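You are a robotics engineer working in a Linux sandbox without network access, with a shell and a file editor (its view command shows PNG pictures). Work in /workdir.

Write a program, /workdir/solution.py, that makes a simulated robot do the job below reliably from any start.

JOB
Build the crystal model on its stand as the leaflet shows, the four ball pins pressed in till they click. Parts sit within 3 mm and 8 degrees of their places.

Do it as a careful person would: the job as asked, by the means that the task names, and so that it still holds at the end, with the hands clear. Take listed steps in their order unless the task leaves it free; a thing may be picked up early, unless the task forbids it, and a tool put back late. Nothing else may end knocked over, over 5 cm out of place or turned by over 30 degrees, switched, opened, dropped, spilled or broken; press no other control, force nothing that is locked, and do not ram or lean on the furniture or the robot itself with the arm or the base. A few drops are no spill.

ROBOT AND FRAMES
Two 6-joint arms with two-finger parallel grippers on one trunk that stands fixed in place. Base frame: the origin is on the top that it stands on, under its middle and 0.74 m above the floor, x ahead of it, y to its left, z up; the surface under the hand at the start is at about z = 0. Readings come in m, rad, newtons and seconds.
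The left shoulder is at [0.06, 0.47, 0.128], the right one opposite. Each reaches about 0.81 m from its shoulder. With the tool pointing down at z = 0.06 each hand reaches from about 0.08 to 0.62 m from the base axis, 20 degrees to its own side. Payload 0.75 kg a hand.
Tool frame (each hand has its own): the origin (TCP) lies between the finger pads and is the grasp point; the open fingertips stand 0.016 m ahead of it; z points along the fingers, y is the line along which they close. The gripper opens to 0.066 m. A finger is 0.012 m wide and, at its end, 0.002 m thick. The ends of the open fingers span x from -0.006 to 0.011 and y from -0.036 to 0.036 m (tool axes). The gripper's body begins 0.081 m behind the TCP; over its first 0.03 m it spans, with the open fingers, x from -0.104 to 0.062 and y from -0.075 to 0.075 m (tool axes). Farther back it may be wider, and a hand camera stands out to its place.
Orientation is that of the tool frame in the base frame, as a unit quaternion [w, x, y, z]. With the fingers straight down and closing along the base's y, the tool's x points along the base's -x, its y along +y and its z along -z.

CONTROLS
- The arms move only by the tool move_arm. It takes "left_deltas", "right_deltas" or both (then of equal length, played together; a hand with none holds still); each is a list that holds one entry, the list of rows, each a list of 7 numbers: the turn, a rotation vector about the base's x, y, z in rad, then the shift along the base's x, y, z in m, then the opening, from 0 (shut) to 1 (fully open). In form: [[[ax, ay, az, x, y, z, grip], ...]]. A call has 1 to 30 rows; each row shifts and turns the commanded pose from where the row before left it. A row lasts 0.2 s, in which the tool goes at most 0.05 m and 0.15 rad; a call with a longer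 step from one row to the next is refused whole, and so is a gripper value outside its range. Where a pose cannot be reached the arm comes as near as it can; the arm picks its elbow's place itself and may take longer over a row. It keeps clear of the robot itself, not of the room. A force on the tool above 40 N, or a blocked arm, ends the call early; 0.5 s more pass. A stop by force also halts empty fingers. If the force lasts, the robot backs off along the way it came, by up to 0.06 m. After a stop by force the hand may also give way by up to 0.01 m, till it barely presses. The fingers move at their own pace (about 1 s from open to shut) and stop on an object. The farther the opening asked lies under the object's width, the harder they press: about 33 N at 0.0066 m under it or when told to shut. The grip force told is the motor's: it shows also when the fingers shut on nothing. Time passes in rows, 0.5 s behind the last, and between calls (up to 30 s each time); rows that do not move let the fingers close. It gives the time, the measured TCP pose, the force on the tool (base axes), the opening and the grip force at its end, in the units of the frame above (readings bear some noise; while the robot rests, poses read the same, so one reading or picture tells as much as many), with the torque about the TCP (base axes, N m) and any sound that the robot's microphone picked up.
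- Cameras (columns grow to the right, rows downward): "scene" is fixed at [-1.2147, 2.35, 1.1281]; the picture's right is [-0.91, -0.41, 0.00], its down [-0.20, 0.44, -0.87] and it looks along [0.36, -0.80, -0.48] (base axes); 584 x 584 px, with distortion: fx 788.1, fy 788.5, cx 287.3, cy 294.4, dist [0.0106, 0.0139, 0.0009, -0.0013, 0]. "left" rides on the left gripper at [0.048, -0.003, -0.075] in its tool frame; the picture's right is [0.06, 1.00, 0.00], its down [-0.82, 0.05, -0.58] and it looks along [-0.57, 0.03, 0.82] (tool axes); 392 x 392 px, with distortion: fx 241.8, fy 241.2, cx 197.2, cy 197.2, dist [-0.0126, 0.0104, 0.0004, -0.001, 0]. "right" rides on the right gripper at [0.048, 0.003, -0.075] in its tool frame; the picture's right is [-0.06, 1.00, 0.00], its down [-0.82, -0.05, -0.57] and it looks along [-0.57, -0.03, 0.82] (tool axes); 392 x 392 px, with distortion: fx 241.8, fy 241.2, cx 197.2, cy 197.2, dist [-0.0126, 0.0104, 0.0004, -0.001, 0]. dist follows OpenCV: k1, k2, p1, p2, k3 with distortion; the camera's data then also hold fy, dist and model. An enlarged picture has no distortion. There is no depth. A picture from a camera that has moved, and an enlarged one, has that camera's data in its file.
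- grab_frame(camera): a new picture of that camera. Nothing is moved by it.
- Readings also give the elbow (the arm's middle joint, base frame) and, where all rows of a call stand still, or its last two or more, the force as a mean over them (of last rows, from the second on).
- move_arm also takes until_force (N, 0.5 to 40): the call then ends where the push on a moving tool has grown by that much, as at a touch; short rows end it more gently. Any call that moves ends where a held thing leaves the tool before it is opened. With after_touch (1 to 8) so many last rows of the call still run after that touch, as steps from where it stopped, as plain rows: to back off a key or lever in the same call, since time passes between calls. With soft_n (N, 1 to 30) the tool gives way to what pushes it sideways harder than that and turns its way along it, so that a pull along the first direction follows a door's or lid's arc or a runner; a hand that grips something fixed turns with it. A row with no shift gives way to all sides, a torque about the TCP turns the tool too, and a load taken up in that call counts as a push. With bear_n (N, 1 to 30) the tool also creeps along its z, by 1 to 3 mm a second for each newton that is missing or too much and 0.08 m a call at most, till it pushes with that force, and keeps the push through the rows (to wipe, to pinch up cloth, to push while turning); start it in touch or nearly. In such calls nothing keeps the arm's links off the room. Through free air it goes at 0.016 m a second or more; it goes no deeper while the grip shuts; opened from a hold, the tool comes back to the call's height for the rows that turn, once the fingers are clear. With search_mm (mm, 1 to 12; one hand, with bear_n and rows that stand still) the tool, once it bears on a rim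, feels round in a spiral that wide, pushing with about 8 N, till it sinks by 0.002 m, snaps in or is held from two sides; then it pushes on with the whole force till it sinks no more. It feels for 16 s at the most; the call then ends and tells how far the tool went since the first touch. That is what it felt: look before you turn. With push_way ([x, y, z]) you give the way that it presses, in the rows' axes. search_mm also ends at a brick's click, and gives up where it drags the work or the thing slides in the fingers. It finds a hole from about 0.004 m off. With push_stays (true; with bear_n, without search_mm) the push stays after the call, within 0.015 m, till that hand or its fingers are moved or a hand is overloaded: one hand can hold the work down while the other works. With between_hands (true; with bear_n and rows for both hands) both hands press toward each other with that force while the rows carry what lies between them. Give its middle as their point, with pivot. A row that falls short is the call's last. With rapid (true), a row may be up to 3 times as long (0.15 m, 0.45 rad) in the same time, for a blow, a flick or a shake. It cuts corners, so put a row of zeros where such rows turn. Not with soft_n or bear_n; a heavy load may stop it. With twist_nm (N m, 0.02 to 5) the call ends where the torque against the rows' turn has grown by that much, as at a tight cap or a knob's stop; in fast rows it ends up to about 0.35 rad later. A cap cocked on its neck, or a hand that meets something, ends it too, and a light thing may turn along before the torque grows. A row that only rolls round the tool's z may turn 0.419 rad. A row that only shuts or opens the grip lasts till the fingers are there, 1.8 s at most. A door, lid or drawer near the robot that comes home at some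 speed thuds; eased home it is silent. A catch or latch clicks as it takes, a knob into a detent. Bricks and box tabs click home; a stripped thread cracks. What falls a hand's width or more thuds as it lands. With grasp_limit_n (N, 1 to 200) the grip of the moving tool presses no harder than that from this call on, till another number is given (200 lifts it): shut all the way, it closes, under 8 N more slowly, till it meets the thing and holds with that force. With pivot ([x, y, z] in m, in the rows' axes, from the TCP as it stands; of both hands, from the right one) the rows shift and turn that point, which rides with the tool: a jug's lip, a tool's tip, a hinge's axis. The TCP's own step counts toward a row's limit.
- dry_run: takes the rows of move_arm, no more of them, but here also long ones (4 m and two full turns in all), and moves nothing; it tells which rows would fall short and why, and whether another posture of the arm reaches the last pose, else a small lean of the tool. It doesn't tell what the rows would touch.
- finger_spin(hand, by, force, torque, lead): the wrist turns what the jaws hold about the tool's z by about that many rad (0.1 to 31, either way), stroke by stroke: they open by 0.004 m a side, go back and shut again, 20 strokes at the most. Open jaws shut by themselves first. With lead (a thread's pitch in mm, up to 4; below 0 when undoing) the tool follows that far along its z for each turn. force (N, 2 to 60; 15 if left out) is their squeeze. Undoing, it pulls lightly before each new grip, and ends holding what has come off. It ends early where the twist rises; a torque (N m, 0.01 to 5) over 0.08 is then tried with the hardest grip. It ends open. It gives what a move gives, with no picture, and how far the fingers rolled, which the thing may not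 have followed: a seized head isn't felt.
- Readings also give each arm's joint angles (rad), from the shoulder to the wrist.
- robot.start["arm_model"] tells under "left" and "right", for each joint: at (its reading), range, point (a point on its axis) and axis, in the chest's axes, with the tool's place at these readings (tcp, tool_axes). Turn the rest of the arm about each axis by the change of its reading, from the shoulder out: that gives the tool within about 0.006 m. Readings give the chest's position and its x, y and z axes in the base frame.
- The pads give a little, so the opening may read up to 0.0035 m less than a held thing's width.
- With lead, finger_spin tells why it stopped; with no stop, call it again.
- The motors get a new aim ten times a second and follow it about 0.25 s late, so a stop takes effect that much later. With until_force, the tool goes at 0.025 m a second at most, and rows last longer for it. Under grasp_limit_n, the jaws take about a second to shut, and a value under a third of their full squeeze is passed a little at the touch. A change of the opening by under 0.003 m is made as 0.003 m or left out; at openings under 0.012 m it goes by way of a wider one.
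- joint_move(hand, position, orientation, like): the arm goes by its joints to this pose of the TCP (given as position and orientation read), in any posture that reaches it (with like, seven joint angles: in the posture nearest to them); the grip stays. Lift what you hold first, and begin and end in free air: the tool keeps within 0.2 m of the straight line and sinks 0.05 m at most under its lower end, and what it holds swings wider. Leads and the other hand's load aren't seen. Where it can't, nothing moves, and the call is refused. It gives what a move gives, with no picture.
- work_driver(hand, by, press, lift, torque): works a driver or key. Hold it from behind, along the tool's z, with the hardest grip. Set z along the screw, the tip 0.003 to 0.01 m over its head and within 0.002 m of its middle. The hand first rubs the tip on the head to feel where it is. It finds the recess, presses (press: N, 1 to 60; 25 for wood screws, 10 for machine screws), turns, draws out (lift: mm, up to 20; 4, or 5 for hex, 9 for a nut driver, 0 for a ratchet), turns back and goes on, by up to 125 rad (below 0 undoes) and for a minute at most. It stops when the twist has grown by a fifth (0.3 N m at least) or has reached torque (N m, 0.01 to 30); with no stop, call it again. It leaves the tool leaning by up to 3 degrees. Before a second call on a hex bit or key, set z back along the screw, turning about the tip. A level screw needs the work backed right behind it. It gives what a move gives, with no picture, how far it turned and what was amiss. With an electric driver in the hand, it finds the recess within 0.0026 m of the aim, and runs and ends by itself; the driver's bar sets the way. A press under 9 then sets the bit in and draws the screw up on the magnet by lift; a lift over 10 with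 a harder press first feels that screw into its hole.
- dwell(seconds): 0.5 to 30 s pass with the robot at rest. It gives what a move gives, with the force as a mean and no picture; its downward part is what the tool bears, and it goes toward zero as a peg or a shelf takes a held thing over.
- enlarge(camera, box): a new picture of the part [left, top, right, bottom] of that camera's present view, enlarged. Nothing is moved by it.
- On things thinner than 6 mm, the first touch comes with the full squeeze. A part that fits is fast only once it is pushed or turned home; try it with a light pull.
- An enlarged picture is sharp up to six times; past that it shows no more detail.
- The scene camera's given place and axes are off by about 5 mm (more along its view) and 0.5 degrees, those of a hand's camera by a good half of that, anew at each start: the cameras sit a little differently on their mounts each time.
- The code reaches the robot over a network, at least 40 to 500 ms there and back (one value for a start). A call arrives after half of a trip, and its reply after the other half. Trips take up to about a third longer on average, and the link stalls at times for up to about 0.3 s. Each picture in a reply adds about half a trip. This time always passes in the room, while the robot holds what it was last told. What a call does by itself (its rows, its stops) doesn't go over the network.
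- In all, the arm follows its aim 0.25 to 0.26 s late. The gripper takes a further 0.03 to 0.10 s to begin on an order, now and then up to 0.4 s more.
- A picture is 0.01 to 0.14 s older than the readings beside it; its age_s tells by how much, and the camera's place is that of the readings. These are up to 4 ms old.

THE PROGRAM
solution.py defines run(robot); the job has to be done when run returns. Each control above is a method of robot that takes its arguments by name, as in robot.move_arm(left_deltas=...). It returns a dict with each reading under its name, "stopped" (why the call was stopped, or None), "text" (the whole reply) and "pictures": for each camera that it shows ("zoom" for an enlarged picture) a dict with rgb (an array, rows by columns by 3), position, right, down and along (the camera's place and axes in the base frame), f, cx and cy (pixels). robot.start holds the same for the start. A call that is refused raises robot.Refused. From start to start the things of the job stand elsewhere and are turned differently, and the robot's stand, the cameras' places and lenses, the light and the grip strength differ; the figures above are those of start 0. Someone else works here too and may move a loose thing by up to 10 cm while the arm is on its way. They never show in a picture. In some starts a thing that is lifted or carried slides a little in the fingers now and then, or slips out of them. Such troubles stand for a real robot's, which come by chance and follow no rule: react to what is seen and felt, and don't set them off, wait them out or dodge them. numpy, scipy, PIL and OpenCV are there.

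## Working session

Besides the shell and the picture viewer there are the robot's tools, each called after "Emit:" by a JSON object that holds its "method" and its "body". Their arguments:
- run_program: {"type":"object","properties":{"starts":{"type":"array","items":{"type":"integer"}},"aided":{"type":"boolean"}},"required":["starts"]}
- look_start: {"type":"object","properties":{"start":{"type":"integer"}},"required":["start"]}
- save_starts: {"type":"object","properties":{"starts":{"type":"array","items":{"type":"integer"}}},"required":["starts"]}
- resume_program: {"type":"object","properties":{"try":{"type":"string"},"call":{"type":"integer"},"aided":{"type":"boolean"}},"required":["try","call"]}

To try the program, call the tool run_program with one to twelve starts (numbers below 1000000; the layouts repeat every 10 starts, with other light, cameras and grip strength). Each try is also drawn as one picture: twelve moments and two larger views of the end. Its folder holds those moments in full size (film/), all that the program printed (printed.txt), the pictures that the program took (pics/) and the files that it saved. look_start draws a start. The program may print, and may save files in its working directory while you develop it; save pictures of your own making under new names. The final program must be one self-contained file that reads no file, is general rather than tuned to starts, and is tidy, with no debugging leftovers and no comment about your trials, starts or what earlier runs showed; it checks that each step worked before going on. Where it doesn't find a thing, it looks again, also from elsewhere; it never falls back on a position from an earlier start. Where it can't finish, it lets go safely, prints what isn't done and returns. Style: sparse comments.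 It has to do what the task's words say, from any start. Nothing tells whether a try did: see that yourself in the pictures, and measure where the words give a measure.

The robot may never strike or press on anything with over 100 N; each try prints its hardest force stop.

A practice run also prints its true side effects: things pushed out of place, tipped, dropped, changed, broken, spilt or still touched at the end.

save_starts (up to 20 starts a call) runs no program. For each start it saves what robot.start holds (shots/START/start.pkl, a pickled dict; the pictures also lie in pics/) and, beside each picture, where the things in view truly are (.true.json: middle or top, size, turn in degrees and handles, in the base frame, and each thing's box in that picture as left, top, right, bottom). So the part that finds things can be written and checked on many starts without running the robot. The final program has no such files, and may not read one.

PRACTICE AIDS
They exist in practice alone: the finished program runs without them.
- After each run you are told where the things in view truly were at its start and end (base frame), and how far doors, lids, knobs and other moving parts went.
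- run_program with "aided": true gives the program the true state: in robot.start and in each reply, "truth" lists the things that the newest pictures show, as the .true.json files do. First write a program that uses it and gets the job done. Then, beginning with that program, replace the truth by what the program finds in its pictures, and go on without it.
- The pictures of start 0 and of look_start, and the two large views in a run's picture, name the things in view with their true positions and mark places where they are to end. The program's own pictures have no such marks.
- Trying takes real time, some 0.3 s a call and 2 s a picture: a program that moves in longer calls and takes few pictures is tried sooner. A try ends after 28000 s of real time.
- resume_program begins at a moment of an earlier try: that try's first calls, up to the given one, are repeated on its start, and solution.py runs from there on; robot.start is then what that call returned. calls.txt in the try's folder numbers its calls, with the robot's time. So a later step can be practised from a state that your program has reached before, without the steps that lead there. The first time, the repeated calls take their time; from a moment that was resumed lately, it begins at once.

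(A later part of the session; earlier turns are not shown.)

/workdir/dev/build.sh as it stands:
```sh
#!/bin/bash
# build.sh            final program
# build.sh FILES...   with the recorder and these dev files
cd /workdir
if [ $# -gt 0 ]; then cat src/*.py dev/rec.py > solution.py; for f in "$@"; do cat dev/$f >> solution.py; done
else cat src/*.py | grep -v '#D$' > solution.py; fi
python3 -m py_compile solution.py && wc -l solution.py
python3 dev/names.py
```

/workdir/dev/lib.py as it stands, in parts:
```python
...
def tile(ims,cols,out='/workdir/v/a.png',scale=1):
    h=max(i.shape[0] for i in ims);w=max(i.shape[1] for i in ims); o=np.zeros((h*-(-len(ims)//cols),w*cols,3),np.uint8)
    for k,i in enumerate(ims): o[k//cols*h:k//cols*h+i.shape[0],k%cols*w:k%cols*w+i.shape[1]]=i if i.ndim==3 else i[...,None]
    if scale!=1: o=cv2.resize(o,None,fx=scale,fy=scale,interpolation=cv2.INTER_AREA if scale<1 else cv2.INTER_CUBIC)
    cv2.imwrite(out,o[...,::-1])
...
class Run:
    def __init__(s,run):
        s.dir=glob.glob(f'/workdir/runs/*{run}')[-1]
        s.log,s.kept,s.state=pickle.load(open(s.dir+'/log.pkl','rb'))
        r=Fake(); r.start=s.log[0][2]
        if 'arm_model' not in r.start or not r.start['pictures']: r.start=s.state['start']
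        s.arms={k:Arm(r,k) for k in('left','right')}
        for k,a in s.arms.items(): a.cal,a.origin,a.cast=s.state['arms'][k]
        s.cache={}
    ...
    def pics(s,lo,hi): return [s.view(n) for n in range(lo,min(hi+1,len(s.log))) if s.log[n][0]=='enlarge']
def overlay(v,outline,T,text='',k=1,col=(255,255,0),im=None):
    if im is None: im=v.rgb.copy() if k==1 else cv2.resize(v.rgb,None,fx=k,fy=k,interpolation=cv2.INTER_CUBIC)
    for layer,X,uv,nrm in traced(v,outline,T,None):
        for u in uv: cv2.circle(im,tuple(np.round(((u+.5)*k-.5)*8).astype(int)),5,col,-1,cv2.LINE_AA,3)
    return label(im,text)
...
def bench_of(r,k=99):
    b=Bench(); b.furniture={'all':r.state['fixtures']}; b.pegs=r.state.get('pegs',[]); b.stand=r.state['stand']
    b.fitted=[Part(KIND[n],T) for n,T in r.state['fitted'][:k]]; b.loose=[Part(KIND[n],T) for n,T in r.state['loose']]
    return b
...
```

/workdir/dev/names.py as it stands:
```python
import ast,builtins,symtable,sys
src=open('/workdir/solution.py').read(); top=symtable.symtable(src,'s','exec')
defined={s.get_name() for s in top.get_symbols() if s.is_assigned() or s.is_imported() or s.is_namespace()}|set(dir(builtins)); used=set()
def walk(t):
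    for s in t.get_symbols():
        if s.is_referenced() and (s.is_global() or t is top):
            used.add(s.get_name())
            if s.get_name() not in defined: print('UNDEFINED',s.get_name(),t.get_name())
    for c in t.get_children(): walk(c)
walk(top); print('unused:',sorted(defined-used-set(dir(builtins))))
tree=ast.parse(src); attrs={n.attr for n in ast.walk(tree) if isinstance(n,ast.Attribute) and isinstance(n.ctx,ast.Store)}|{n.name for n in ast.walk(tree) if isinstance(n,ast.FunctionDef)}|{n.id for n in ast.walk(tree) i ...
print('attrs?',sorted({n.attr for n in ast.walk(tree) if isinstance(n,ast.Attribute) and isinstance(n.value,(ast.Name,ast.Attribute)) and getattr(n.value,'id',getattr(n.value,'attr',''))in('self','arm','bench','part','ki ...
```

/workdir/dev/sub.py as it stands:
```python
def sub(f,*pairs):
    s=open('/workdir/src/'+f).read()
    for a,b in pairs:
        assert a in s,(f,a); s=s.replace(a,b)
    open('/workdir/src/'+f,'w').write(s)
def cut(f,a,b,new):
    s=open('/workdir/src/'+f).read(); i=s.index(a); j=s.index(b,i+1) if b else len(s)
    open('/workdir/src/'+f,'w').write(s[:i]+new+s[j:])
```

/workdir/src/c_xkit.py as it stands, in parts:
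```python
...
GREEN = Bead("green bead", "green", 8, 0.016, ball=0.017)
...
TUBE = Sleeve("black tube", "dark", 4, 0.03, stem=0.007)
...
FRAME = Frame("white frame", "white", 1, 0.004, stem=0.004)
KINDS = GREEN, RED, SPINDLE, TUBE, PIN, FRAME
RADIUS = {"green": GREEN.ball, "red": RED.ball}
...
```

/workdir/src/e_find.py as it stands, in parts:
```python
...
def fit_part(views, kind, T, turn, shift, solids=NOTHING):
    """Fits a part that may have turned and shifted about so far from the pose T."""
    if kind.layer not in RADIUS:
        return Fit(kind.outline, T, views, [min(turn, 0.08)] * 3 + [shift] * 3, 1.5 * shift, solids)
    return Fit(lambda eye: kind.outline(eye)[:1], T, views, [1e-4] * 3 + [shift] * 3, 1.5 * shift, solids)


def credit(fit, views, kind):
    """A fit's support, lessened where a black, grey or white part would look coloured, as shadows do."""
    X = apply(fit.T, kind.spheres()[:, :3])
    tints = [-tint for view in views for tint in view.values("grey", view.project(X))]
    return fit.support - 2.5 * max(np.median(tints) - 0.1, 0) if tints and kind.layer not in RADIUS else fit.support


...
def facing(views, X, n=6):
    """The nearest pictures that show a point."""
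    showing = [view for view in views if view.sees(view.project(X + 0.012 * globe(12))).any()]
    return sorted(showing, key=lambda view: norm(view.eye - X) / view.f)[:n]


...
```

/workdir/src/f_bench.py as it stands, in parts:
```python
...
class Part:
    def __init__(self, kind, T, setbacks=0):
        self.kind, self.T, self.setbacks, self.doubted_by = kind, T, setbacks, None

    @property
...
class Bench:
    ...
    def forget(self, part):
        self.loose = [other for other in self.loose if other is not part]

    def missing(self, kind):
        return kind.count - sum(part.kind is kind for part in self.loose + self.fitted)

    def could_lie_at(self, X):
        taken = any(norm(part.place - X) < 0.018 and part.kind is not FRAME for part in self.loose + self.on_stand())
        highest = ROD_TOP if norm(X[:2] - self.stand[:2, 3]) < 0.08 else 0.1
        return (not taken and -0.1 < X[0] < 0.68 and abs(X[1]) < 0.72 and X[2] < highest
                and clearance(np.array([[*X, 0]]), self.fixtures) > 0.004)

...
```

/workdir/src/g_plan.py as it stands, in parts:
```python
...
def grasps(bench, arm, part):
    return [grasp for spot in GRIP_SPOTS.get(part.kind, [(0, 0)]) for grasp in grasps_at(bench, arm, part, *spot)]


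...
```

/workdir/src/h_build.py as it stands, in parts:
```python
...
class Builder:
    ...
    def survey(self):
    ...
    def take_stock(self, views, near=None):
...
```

Emit:
{"method": "run_program", "body": {"starts": [110,111,112,113,114,115,116,117,118,119]}}

```text
start 110: the program ran to its end; ended at 1392 s after 753 calls; force stops 0; side effects: none; picture: runs/021_start110/film.png
truly, at the start (base frame, m): crystal model stand middle [0.304, 0.069, 0.075], turned 100.0 degrees; green bead middle [0.069, 0.31, 0.016], turned 148.0 degrees; green bead middle [0.191, 0.229, 0.016], turned 47.0 degrees; green bead middle [0.231, 0.428, 0.025], turned -65.0 degrees; green bead middle [0.382, 0.257, 0.025], turned -173.0 degrees; red bead middle [0.273, 0.278, 0.023], turned -146.0 degrees; green bead middle [0.289, 0.382, 0.025], turned -71.0 degrees; green bead middle [0.278, 0.171, 0.017], turned 127.0 degrees; green bead middle [0.424, 0.419, 0.025], turned -177.0 degrees; green bead middle [0.438, 0.36, 0.025], turned 71.0 degrees; red bead middle [0.435, 0.253, 0.023], turned -136.0 degrees; grey spindle bead middle [0.499, 0.363, 0.036], turned 85.0 degrees; black spacer tube middle [0.255, -0.16, 0.039], turned -90.0 degrees; black spacer tube middle [0.315, -0.16, 0.039], turned -90.0 degrees; black spacer tube middle [0.375, -0.16, 0.039], turned -90.0 degrees; black spacer tube middle [0.435, -0.16, 0.039], turned -90.0 degrees
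truly, at the end (base frame, m): crystal model stand middle [0.305, 0.067, 0.075], turned 99.0 degrees; green bead middle [0.346, 0.124, 0.14], turned -158.0 degrees; green bead middle [0.247, 0.108, 0.04], turned -71.0 degrees; green bead middle [0.263, 0.01, 0.14], turned -2.0 degrees; green bead middle [0.263, 0.01, 0.04], turned -38.0 degrees; red bead middle [0.304, 0.067, 0.04], turned -27.0 degrees; green bead middle [0.362, 0.026, 0.04], turned 64.0 degrees; green bead middle [0.346, 0.125, 0.04], turned -74.0 degrees; green bead middle [0.362, 0.026, 0.14], turned -123.0 degrees; green bead middle [0.247, 0.108, 0.14], turned 7.0 degrees; red bead middle [0.305, 0.067, 0.14], turned -6.0 degrees; grey spindle bead middle [0.305, 0.068, 0.09], turned 35.0 degrees; black spacer tube middle [0.362, 0.025, 0.086], turned -38.0 degrees; black spacer tube middle [0.264, 0.01, 0.086], turned -11.0 degrees; black spacer tube middle [0.248, 0.108, 0.086], turned -8.0 degrees; white square frame middle [0.305, 0.068, 0.12], turned -81.0 degrees
The model is built.

start 111: the program ran to its end; ended at 1257 s after 744 calls; force stops 0; side effects: none; picture: runs/021_start111/film.png
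truly, at the start (base frame, m): crystal model stand middle [0.294, -0.039, 0.075], turned -172.0 degrees; green bead middle [0.253, 0.255, 0.025], turned 5.0 degrees; green bead middle [0.097, 0.351, 0.016], turned -171.0 degrees; green bead middle [0.349, 0.168, 0.025], turned 155.0 degrees; red bead middle [0.097, 0.125, 0.014], turned -130.0 degrees; green bead middle [0.488, 0.041, 0.017], turned -15.0 degrees; green bead middle [0.24, 0.068, 0.017], turned -9.0 degrees; green bead middle [0.409, 0.117, 0.025], turned 26.0 degrees; grey spindle bead middle [0.394, 0.36, 0.045], turned 31.0 degrees; black spacer tube middle [0.248, -0.257, 0.039], turned -91.0 degrees; black spacer tube middle [0.308, -0.258, 0.039], turned -91.0 degrees; black spacer tube middle [0.368, -0.258, 0.039], turned -91.0 degrees; black spacer tube middle [0.428, -0.259, 0.039], turned -91.0 degrees; white square frame middle [0.391, -0.394, 0.021], turned -91.0 degrees; red ball pin middle [0.29, -0.298, 0.019], turned 90.0 degrees; red ball pin middle [0.284, -0.383, 0.019], turned 34.0 degrees
truly, at the end (base frame, m): crystal model stand middle [0.294, -0.038, 0.075], turned -172.0 degrees; green bead middle [0.336, 0.018, 0.14], turned -94.0 degrees; green bead middle [0.35, -0.081, 0.14], turned -151.0 degrees; green bead middle [0.252, -0.095, 0.14], turned 30.0 degrees; green bead middle [0.351, -0.081, 0.04], turned -138.0 degrees; red bead middle [0.295, -0.038, 0.14], turned 3.0 degrees; green bead middle [0.237, 0.004, 0.14], turned 62.0 degrees; green bead middle [0.251, -0.095, 0.04], turned 15.0 degrees; green bead middle [0.337, 0.018, 0.04], turned 137.0 degrees; green bead middle [0.238, 0.004, 0.04], turned 170.0 degrees; grey spindle bead middle [0.295, -0.038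, 0.09], turned -127.0 degrees; black spacer tube middle [0.35, -0.081, 0.086], turned -7.0 degrees; black spacer tube middle [0.252, -0.095, 0.086], turned -52.0 degrees; black spacer tube middle [0.237, 0.004, 0.086], turned 83.0 degrees; black spacer tube middle [0.336, 0.018, 0.086], turned 8.0 degrees; white square frame middle [0.294, -0.038, 0.12], turned -82.0 degrees
The model is built.

start 112: the program ran to its end; ended at 1683 s after 787 calls; force stops 0; side effects: none; picture: runs/021_start112/film.png
truly, at the start (base frame, m): crystal model stand middle [0.288, 0.029, 0.075], turned 11.0 degrees; green bead middle [0.266, 0.452, 0.025], turned 13.0 degrees; green bead middle [0.182, 0.395, 0.016], turned 158.0 degrees; green bead middle [0.131, 0.301, 0.016], turned -158.0 degrees; green bead middle [0.272, 0.165, 0.016], turned 124.0 degrees; red bead middle [0.18, 0.241, 0.014], turned -47.0 degrees; green bead middle [0.51, 0.33, 0.017], turned 92.0 degrees; green bead middle [0.423, 0.375, 0.025], turned -2.0 degrees; green bead middle [0.455, 0.218, 0.025], turned -18.0 degrees; grey spindle bead middle [0.376, 0.302, 0.045], turned 86.0 degrees; black spacer tube middle [0.256, -0.152, 0.039], turned -94.0 degrees; black spacer tube middle [0.316, -0.156, 0.039], turned -94.0 degrees; black spacer tube middle [0.376, -0.16, 0.039], turned -94.0 degrees; black spacer tube middle [0.436, -0.164, 0.039], turned -94.0 degrees; white square frame middle [0.392, -0.296, 0.021], turned -94.0 degrees; red ball pin middle [0.193, -0.299, 0.01], turned 3.0 degrees
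truly, at the end (base frame, m): crystal model stand middle [0.289, 0.029, 0.075], turned 11.0 degrees; green bead middle [0.25, -0.03, 0.14], turned -127.0 degrees; green bead middle [0.328, 0.088, 0.14], turned 7.0 degrees; green bead middle [0.25, -0.03, 0.04], turned 49.0 degrees; green bead middle [0.23, 0.068, 0.04], turned 115.0 degrees; red bead middle [0.289, 0.029, 0.04], turned -24.0 degrees; green bead middle [0.348, -0.01, 0.14], turned -82.0 degrees; green bead middle [0.23, 0.069, 0.14], turned -24.0 degrees; green bead middle [0.348, -0.01, 0.04], turned 59.0 degrees; green bead middle [0.328, 0.088, 0.04], turned 112.0 degrees; red bead middle [0.289, 0.029, 0.14], turned -167.0 degrees; grey spindle bead middle [0.289, 0.029, 0.09], turned 143.0 degrees; black spacer tube middle [0.249, -0.03, 0.086], turned 98.0 degrees; black spacer tube middle [0.348, -0.01, 0.086], turned 23.0 degrees; black spacer tube middle [0.23, 0.068, 0.086], turned 9.0 degrees; black spacer tube middle [0.328, 0.088, 0.086], turned -124.0 degrees
The model is built.

start 113: the program ran to its end; ended at 1617 s after 833 calls; force stops 0; side effects: none; picture: runs/021_start113/film.png
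truly, at the start (base frame, m): crystal model stand middle [0.303, 0.011, 0.075], turned 47.0 degrees; green bead middle [0.188, 0.494, 0.017], turned 50.0 degrees; green bead middle [0.26, 0.371, 0.025], turned -90.0 degrees; green bead middle [0.074, 0.268, 0.016], turned -91.0 degrees; green bead middle [0.445, 0.269, 0.025], turned -36.0 degrees; green bead middle [0.325, 0.309, 0.025], turned -90.0 degrees; green bead middle [0.374, 0.251, 0.025], turned 139.0 degrees; green bead middle [0.268, 0.579, 0.017], turned 167.0 degrees; green bead middle [0.468, 0.366, 0.025], turned -74.0 degrees; red bead middle [0.294, 0.249, 0.023], turned 150.0 degrees; grey spindle bead middle [0.404, 0.403, 0.045], turned 46.0 degrees; black spacer tube middle [0.252, -0.16, 0.039], turned -88.0 degrees; black spacer tube middle [0.312, -0.158, 0.039], turned -88.0 degrees; black spacer tube middle [0.372, -0.156, 0.039], turned -88.0 degrees; black spacer tube middle [0.432, -0.154, 0.039], turned -88.0 degrees; white square frame middle [0.402, -0.29, 0.021], turned -88.0 degrees
truly, at the end (base frame, m): crystal model stand middle [0.302, 0.009, 0.075], turned 47.0 degrees; green bead middle [0.373, 0.012, 0.14], turned 30.0 degrees; green bead middle [0.303, -0.061, 0.04], turned 33.0 degrees; green bead middle [0.231, 0.007, 0.04], turned -160.0 degrees; red bead middle [0.301, 0.01, 0.14], turned -162.0 degrees; green bead middle [0.372, 0.011, 0.04], turned -173.0 degrees; green bead middle [0.299, 0.08, 0.04], turned -77.0 degrees; green bead middle [0.303, -0.061, 0.14], turned 62.0 degrees; green bead middle [0.231, 0.008, 0.14], turned 108.0 degrees; red bead middle [0.302, 0.009, 0.04], turned -112.0 degrees; grey spindle bead middle [0.302, 0.009, 0.09],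 turned -98.0 degrees; black spacer tube middle [0.231, 0.007, 0.086], turned 169.0 degrees; black spacer tube middle [0.304, -0.061, 0.086], turned 3.0 degrees; black spacer tube middle [0.372, 0.012, 0.086], turned -131.0 degrees; white square frame middle [0.302, 0.009, 0.12], turned -134.0 degrees; red ball pin middle [0.338, -0.025, 0.058], turned 32.0 degrees
The model is built.

start 114: the program ran to its end; ended at 1656 s after 736 calls; force stops 0; side effects: none; picture: runs/021_start114/film.png
truly, at the start (base frame, m): crystal model stand middle [0.355, 0.058, 0.075], turned 33.0 degrees; green bead middle [0.101, 0.23, 0.016], turned 64.0 degrees; green bead middle [0.277, 0.42, 0.025], turned 5.0 degrees; green bead middle [0.26, 0.247, 0.025], turned -90.0 degrees; green bead middle [0.489, 0.355, 0.025], turned 93.0 degrees; red bead middle [0.26, 0.309, 0.023], turned -90.0 degrees; green bead middle [0.442, 0.216, 0.025], turned -96.0 degrees; green bead middle [0.325, 0.247, 0.025], turned -90.0 degrees; green bead middle [0.476, 0.435, 0.025], turned 81.0 degrees; green bead middle [0.479, 0.296, 0.025], turned -79.0 degrees; red bead middle [0.306, 0.479, 0.014], turned -4.0 degrees; grey spindle bead middle [0.366, 0.302, 0.045], turned -27.0 degrees; black spacer tube middle [0.255, -0.16, 0.039], turned -90.0 degrees; black spacer tube middle [0.315, -0.16, 0.039], turned -90.0 degrees; black spacer tube middle [0.375, -0.16, 0.039], turned -90.0 degrees; black spacer tube middle [0.435, -0.16, 0.039], turned -90.0 degrees
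truly, at the end (base frame, m): crystal model stand middle [0.356, 0.058, 0.075], turned 33.0 degrees; green bead middle [0.286, 0.072, 0.14], turned 151.0 degrees; green bead middle [0.341, -0.011, 0.14], turned 156.0 degrees; green bead middle [0.341, -0.012, 0.04], turned 139.0 degrees; green bead middle [0.371, 0.127, 0.14], turned 172.0 degrees; red bead middle [0.356, 0.057, 0.04], turned -156.0 degrees; green bead middle [0.287, 0.073, 0.04], turned -2.0 degrees; green bead middle [0.37, 0.127, 0.04], turned -113.0 degrees; green bead middle [0.425, 0.043, 0.14], turned 172.0 degrees; green bead middle [0.425, 0.043, 0.04], turned 137.0 degrees; red bead middle [0.356, 0.057, 0.14], turned 161.0 degrees; grey spindle bead middle [0.356, 0.058, 0.09], turned -130.0 degrees; black spacer tube middle [0.371, 0.127, 0.086], turned -12.0 degrees; black spacer tube middle [0.286, 0.072, 0.086], turned -115.0 degrees; white square frame middle [0.355, 0.057, 0.12], turned 33.0 degrees; red ball pin middle [0.398, 0.085, 0.058], turned 93.0 degrees
The model is built.

start 115: the program ran to its end; ended at 1637 s after 703 calls; force stops 0; side effects: none; picture: runs/021_start115/film.png
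truly, at the start (base frame, m): crystal model stand middle [0.325, 0.05, 0.075], turned 150.0 degrees; green bead middle [0.195, 0.259, 0.025], turned -66.0 degrees; green bead middle [0.093, 0.241, 0.016], turned -162.0 degrees; green bead middle [0.402, 0.324, 0.025], turned -67.0 degrees; red bead middle [0.148, 0.364, 0.015], turned 137.0 degrees; green bead middle [0.229, 0.558, 0.017], turned -8.0 degrees; green bead middle [0.322, 0.456, 0.025], turned 8.0 degrees; green bead middle [0.34, 0.305, 0.026], turned -176.0 degrees; green bead middle [0.164, 0.201, 0.016], turned -96.0 degrees; red bead middle [0.337, 0.229, 0.023], turned -69.0 degrees; grey spindle bead middle [0.281, 0.256, 0.045], turned 61.0 degrees; black spacer tube middle [0.205, -0.16, 0.039], turned -90.0 degrees; black spacer tube middle [0.265, -0.16, 0.039], turned -90.0 degrees; black spacer tube middle [0.325, -0.16, 0.039], turned -90.0 degrees; black spacer tube middle [0.385, -0.16, 0.039], turned -90.0 degrees; white square frame middle [0.35, -0.295, 0.021], turned -90.0 degrees
truly, at the end (base frame, m): crystal model stand middle [0.325, 0.051, 0.075], turned 151.0 degrees; green bead middle [0.257, 0.031, 0.04], turned -177.0 degrees; green bead middle [0.093, 0.241, 0.016], turned -162.0 degrees; green bead middle [0.345, -0.018, 0.04], turned 117.0 degrees; red bead middle [0.325, 0.051, 0.14], turned -143.0 degrees; green bead middle [0.229, 0.558, 0.017], turned -8.0 degrees; green bead middle [0.322, 0.456, 0.025], turned 8.0 degrees; green bead middle [0.393, 0.069, 0.04], turned -94.0 degrees; red bead middle [0.325, 0.051, 0.04], turned -149.0 degrees; grey spindle bead middle [0.325, 0.051, 0.09], turned -176.0 degrees; black spacer tube middle [0.393, 0.07,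 0.086], turned -120.0 degrees; black spacer tube middle [0.306, 0.119, 0.086], turned -132.0 degrees; black spacer tube middle [0.257, 0.031, 0.086], turned 45.0 degrees; white square frame middle [0.35, -0.295, 0.021], turned -90.0 degrees; red ball pin middle [0.369, 0.026, 0.058], turned -56.0 degrees; red ball pin middle [0.282, 0.075, 0.058], turned 151.0 degrees
Stopped, because no way was found to take a white frame to the stand.
Not fitted: 1 x white frame, 4 x green bead.

start 116: the program ran to its end; ended at 1459 s after 716 calls; force stops 1, the hardest at 40 N; side effects: none; picture: runs/021_start116/film.png
truly, at the start (base frame, m): crystal model stand middle [0.238, -0.094, 0.075], turned 36.0 degrees; green bead middle [0.116, 0.355, 0.016], turned -118.0 degrees; green bead middle [0.077, 0.243, 0.016], turned -131.0 degrees; green bead middle [0.16, 0.17, 0.017], turned 61.0 degrees; green bead middle [0.453, 0.252, 0.025], turned 150.0 degrees; green bead middle [0.353, 0.123, 0.025], turned -75.0 degrees; green bead middle [0.403, 0.379, 0.016], turned 0.0 degrees; red bead middle [0.413, 0.106, 0.023], turned -139.0 degrees; grey spindle bead middle [0.464, 0.305, 0.045], turned -66.0 degrees; black spacer tube middle [0.255, -0.26, 0.039], turned -90.0 degrees; black spacer tube middle [0.315, -0.26, 0.039], turned -90.0 degrees; black spacer tube middle [0.375, -0.26, 0.039], turned -90.0 degrees; black spacer tube middle [0.435, -0.26, 0.039], turned -90.0 degrees; white square frame middle [0.4, -0.395, 0.021], turned -90.0 degrees; red ball pin middle [0.199, -0.325, 0.01], turned 157.0 degrees; red ball pin middle [0.255, -0.363, 0.057], turned -90.0 degrees
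truly, at the end (base frame, m): crystal model stand middle [0.238, -0.094, 0.075], turned 36.0 degrees; green bead middle [0.116, 0.355, 0.016], turned -118.0 degrees; green bead middle [0.308, -0.104, 0.04], turned 38.0 degrees; green bead middle [0.168, -0.083, 0.04], turned -67.0 degrees; green bead middle [0.227, -0.164, 0.04], turned 77.0 degrees; red bead middle [0.237, -0.094, 0.14], turned 76.0 degrees; green bead middle [0.249, -0.024, 0.04], turned -126.0 degrees; green bead middle [0.403, 0.379, 0.016], turned 0.0 degrees; green bead middle [0.491, 0.378, 0.016], turned 86.0 degrees; red bead middle [0.238, -0.095, 0.04], turned 69.0 degrees; grey spindle bead middle [0.238, -0.094, 0.09], turned -178.0 degrees; black spacer tube middle [0.308, -0.104, 0.086], turned -22.0 degrees; black spacer tube middle [0.227, -0.164, 0.086], turned -37.0 degrees; black spacer tube middle [0.168, -0.084, 0.086], turned -22.0 degrees; black spacer tube middle [0.249, -0.024, 0.086], turned 53.0 degrees; white square frame middle [0.4, -0.395, 0.021], turned -90.0 degrees
Stopped, because no way was found to take a white frame to the stand.
Not fitted: 1 x white frame, 4 x green bead.

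start 117: the program ran to its end; ended at 1293 s after 680 calls; force stops 0; side effects: none; picture: runs/021_start117/film.png
truly, at the start (base frame, m): crystal model stand middle [0.237, 0.072, 0.075], turned 113.0 degrees; green bead middle [0.093, 0.25, 0.016], turned 131.0 degrees; green bead middle [0.204, 0.497, 0.016], turned 143.0 degrees; green bead middle [0.23, 0.363, 0.025], turned 130.0 degrees; green bead middle [0.287, 0.418, 0.025], turned -7.0 degrees; red bead middle [0.044, 0.34, 0.014], turned -174.0 degrees; green bead middle [0.301, 0.226, 0.025], turned 178.0 degrees; green bead middle [0.457, 0.229, 0.025], turned -45.0 degrees; green bead middle [0.384, 0.5, 0.016], turned -16.0 degrees; green bead middle [0.38, 0.247, 0.025], turned -102.0 degrees; red bead middle [0.324, 0.339, 0.023], turned -22.0 degrees; grey spindle bead middle [0.471, 0.396, 0.045], turned 25.0 degrees; black spacer tube middle [0.255, -0.16, 0.039], turned -90.0 degrees; black spacer tube middle [0.315, -0.16, 0.039], turned -90.0 degrees; black spacer tube middle [0.375, -0.16, 0.039], turned -90.0 degrees; black spacer tube middle [0.435, -0.16, 0.039], turned -90.0 degrees
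truly, at the end (base frame, m): crystal model stand middle [0.237, 0.072, 0.075], turned 113.0 degrees; green bead middle [0.172, 0.098, 0.04], turned -31.0 degrees; green bead middle [0.303, 0.045, 0.14], turned -164.0 degrees; green bead middle [0.265, 0.138, 0.14], turned 110.0 degrees; green bead middle [0.172, 0.098, 0.14], turned -34.0 degrees; red bead middle [0.237, 0.073, 0.14], turned -16.0 degrees; green bead middle [0.264, 0.137, 0.04], turned -175.0 degrees; green bead middle [0.211, 0.007, 0.04], turned 147.0 degrees; green bead middle [0.211, 0.007, 0.14], turned -66.0 degrees; green bead middle [0.303, 0.046, 0.04], turned -128.0 degrees; red bead middle [0.238, 0.072, 0.04], turned -92.0 degrees; grey spindle bead middle [0.238, 0.072, 0.09], turned 1.0 degrees; black spacer tube middle [0.211, 0.006, 0.086], turned -143.0 degrees; black spacer tube middle [0.303, 0.045, 0.086], turned -143.0 degrees; black spacer tube middle [0.172, 0.099, 0.086], turned 38.0 degrees; black spacer tube middle [0.264, 0.137, 0.086], turned -11.0 degrees
The model is built.

start 118: the program ran to its end; ended at 1457 s after 818 calls; force stops 0; side effects: none; picture: runs/021_start118/film.png
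truly, at the start (base frame, m): crystal model stand middle [0.38, 0.062, 0.075], turned 178.0 degrees; green bead middle [0.063, 0.32, 0.016], turned -76.0 degrees; green bead middle [0.221, 0.336, 0.025], turned 5.0 degrees; green bead middle [0.342, 0.287, 0.025], turned 97.0 degrees; red bead middle [0.199, 0.498, 0.014], turned 4.0 degrees; green bead middle [0.48, 0.271, 0.025], turned -165.0 degrees; green bead middle [0.511, 0.343, 0.017], turned -98.0 degrees; green bead middle [0.437, 0.152, 0.017], turned 135.0 degrees; green bead middle [0.483, 0.454, 0.025], turned 68.0 degrees; red bead middle [0.273, 0.171, 0.014], turned -12.0 degrees; grey spindle bead middle [0.351, 0.203, 0.036], turned 67.0 degrees; black spacer tube middle [0.255, -0.16, 0.039], turned -90.0 degrees; black spacer tube middle [0.315, -0.16, 0.039], turned -90.0 degrees; black spacer tube middle [0.375, -0.16, 0.039], turned -90.0 degrees; black spacer tube middle [0.435, -0.16, 0.039], turned -90.0 degrees; white square frame middle [0.4, -0.295, 0.021], turned -90.0 degrees
truly, at the end (base frame, m): crystal model stand middle [0.382, 0.064, 0.075], turned 176.0 degrees; green bead middle [0.063, 0.32, 0.016], turned -76.0 degrees; green bead middle [0.221, 0.336, 0.025], turned 5.0 degrees; green bead middle [0.329, 0.017, 0.04], turned -111.0 degrees; green bead middle [0.342, 0.287, 0.025], turned 97.0 degrees; red bead middle [0.382, 0.064, 0.14], turned 58.0 degrees; green bead middle [0.435, 0.11, 0.04], turned -3.0 degrees; green bead middle [0.428, 0.01, 0.04], turned 105.0 degrees; green bead middle [0.336, 0.116, 0.04], turned -157.0 degrees; green bead middle [0.483, 0.454, 0.025], turned 68.0 degrees; red bead middle [0.382, 0.063, 0.04], turned -83.0 degrees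; grey spindle bead middle [0.381, 0.063, 0.09], turned -84.0 degrees; black spacer tube middle [0.435, 0.11, 0.086], turned -106.0 degrees; black spacer tube middle [0.335, 0.117, 0.086], turned 58.0 degrees; black spacer tube middle [0.329, 0.017, 0.086], turned -140.0 degrees; black spacer tube middle [0.428, 0.01, 0.086], turned -139.0 degrees
Stopped, because no way was found to take a white frame to the stand.
Not fitted: 1 x white frame, 4 x green bead.

start 119: the program ran to its end; ended at 1806 s after 800 calls; force stops 0; side effects: none; picture: runs/021_start119/film.png
truly, at the start (base frame, m): crystal model stand middle [0.323, 0.042, 0.075], turned -73.0 degrees; green bead middle [0.254, 0.518, 0.016], turned -23.0 degrees; green bead middle [0.271, 0.292, 0.025], turned -99.0 degrees; green bead middle [0.329, 0.415, 0.025], turned -63.0 degrees; red bead middle [0.123, 0.249, 0.014], turned 15.0 degrees; green bead middle [0.362, 0.353, 0.025], turned -21.0 degrees; green bead middle [0.481, 0.377, 0.025], turned 176.0 degrees; green bead middle [0.452, 0.554, 0.017], turned -69.0 degrees; green bead middle [0.424, 0.359, 0.025], turned -11.0 degrees; red bead middle [0.453, 0.253, 0.023], turned -74.0 degrees; grey spindle bead middle [0.387, 0.259, 0.045], turned -66.0 degrees; black spacer tube middle [0.249, -0.165, 0.039], turned -87.0 degrees; black spacer tube middle [0.309, -0.161, 0.039], turned -87.0 degrees; black spacer tube middle [0.369, -0.157, 0.039], turned -87.0 degrees; black spacer tube middle [0.429, -0.154, 0.039], turned -87.0 degrees; white square frame middle [0.402, -0.29, 0.021], turned -87.0 degrees
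truly, at the end (base frame, m): crystal model stand middle [0.323, 0.042, 0.075], turned -73.0 degrees; green bead middle [0.386, 0.01, 0.04], turned -89.0 degrees; green bead middle [0.356, 0.105, 0.14], turned 160.0 degrees; green bead middle [0.26, 0.076, 0.04], turned -144.0 degrees; green bead middle [0.386, 0.01, 0.14], turned -177.0 degrees; red bead middle [0.323, 0.042, 0.14], turned 33.0 degrees; green bead middle [0.356, 0.105, 0.04], turned 26.0 degrees; green bead middle [0.26, 0.076, 0.14], turned -1.0 degrees; green bead middle [0.29, -0.02, 0.14], turned -12.0 degrees; green bead middle [0.29, -0.02, 0.04], turned -136.0 degrees; red bead middle [0.323, 0.042, 0.04], turned 38.0 degrees; grey spindle bead middle [0.323, 0.043, 0.09], turned 10.0 degrees; black spacer tube middle [0.26, 0.075, 0.086], turned -173.0 degrees; black spacer tube middle [0.29, -0.021, 0.086], turned 50.0 degrees; black spacer tube middle [0.356, 0.105, 0.086], turned -109.0 degrees; white square frame middle [0.323, 0.042, 0.12], turned -73.0 degrees
The model is built.
```

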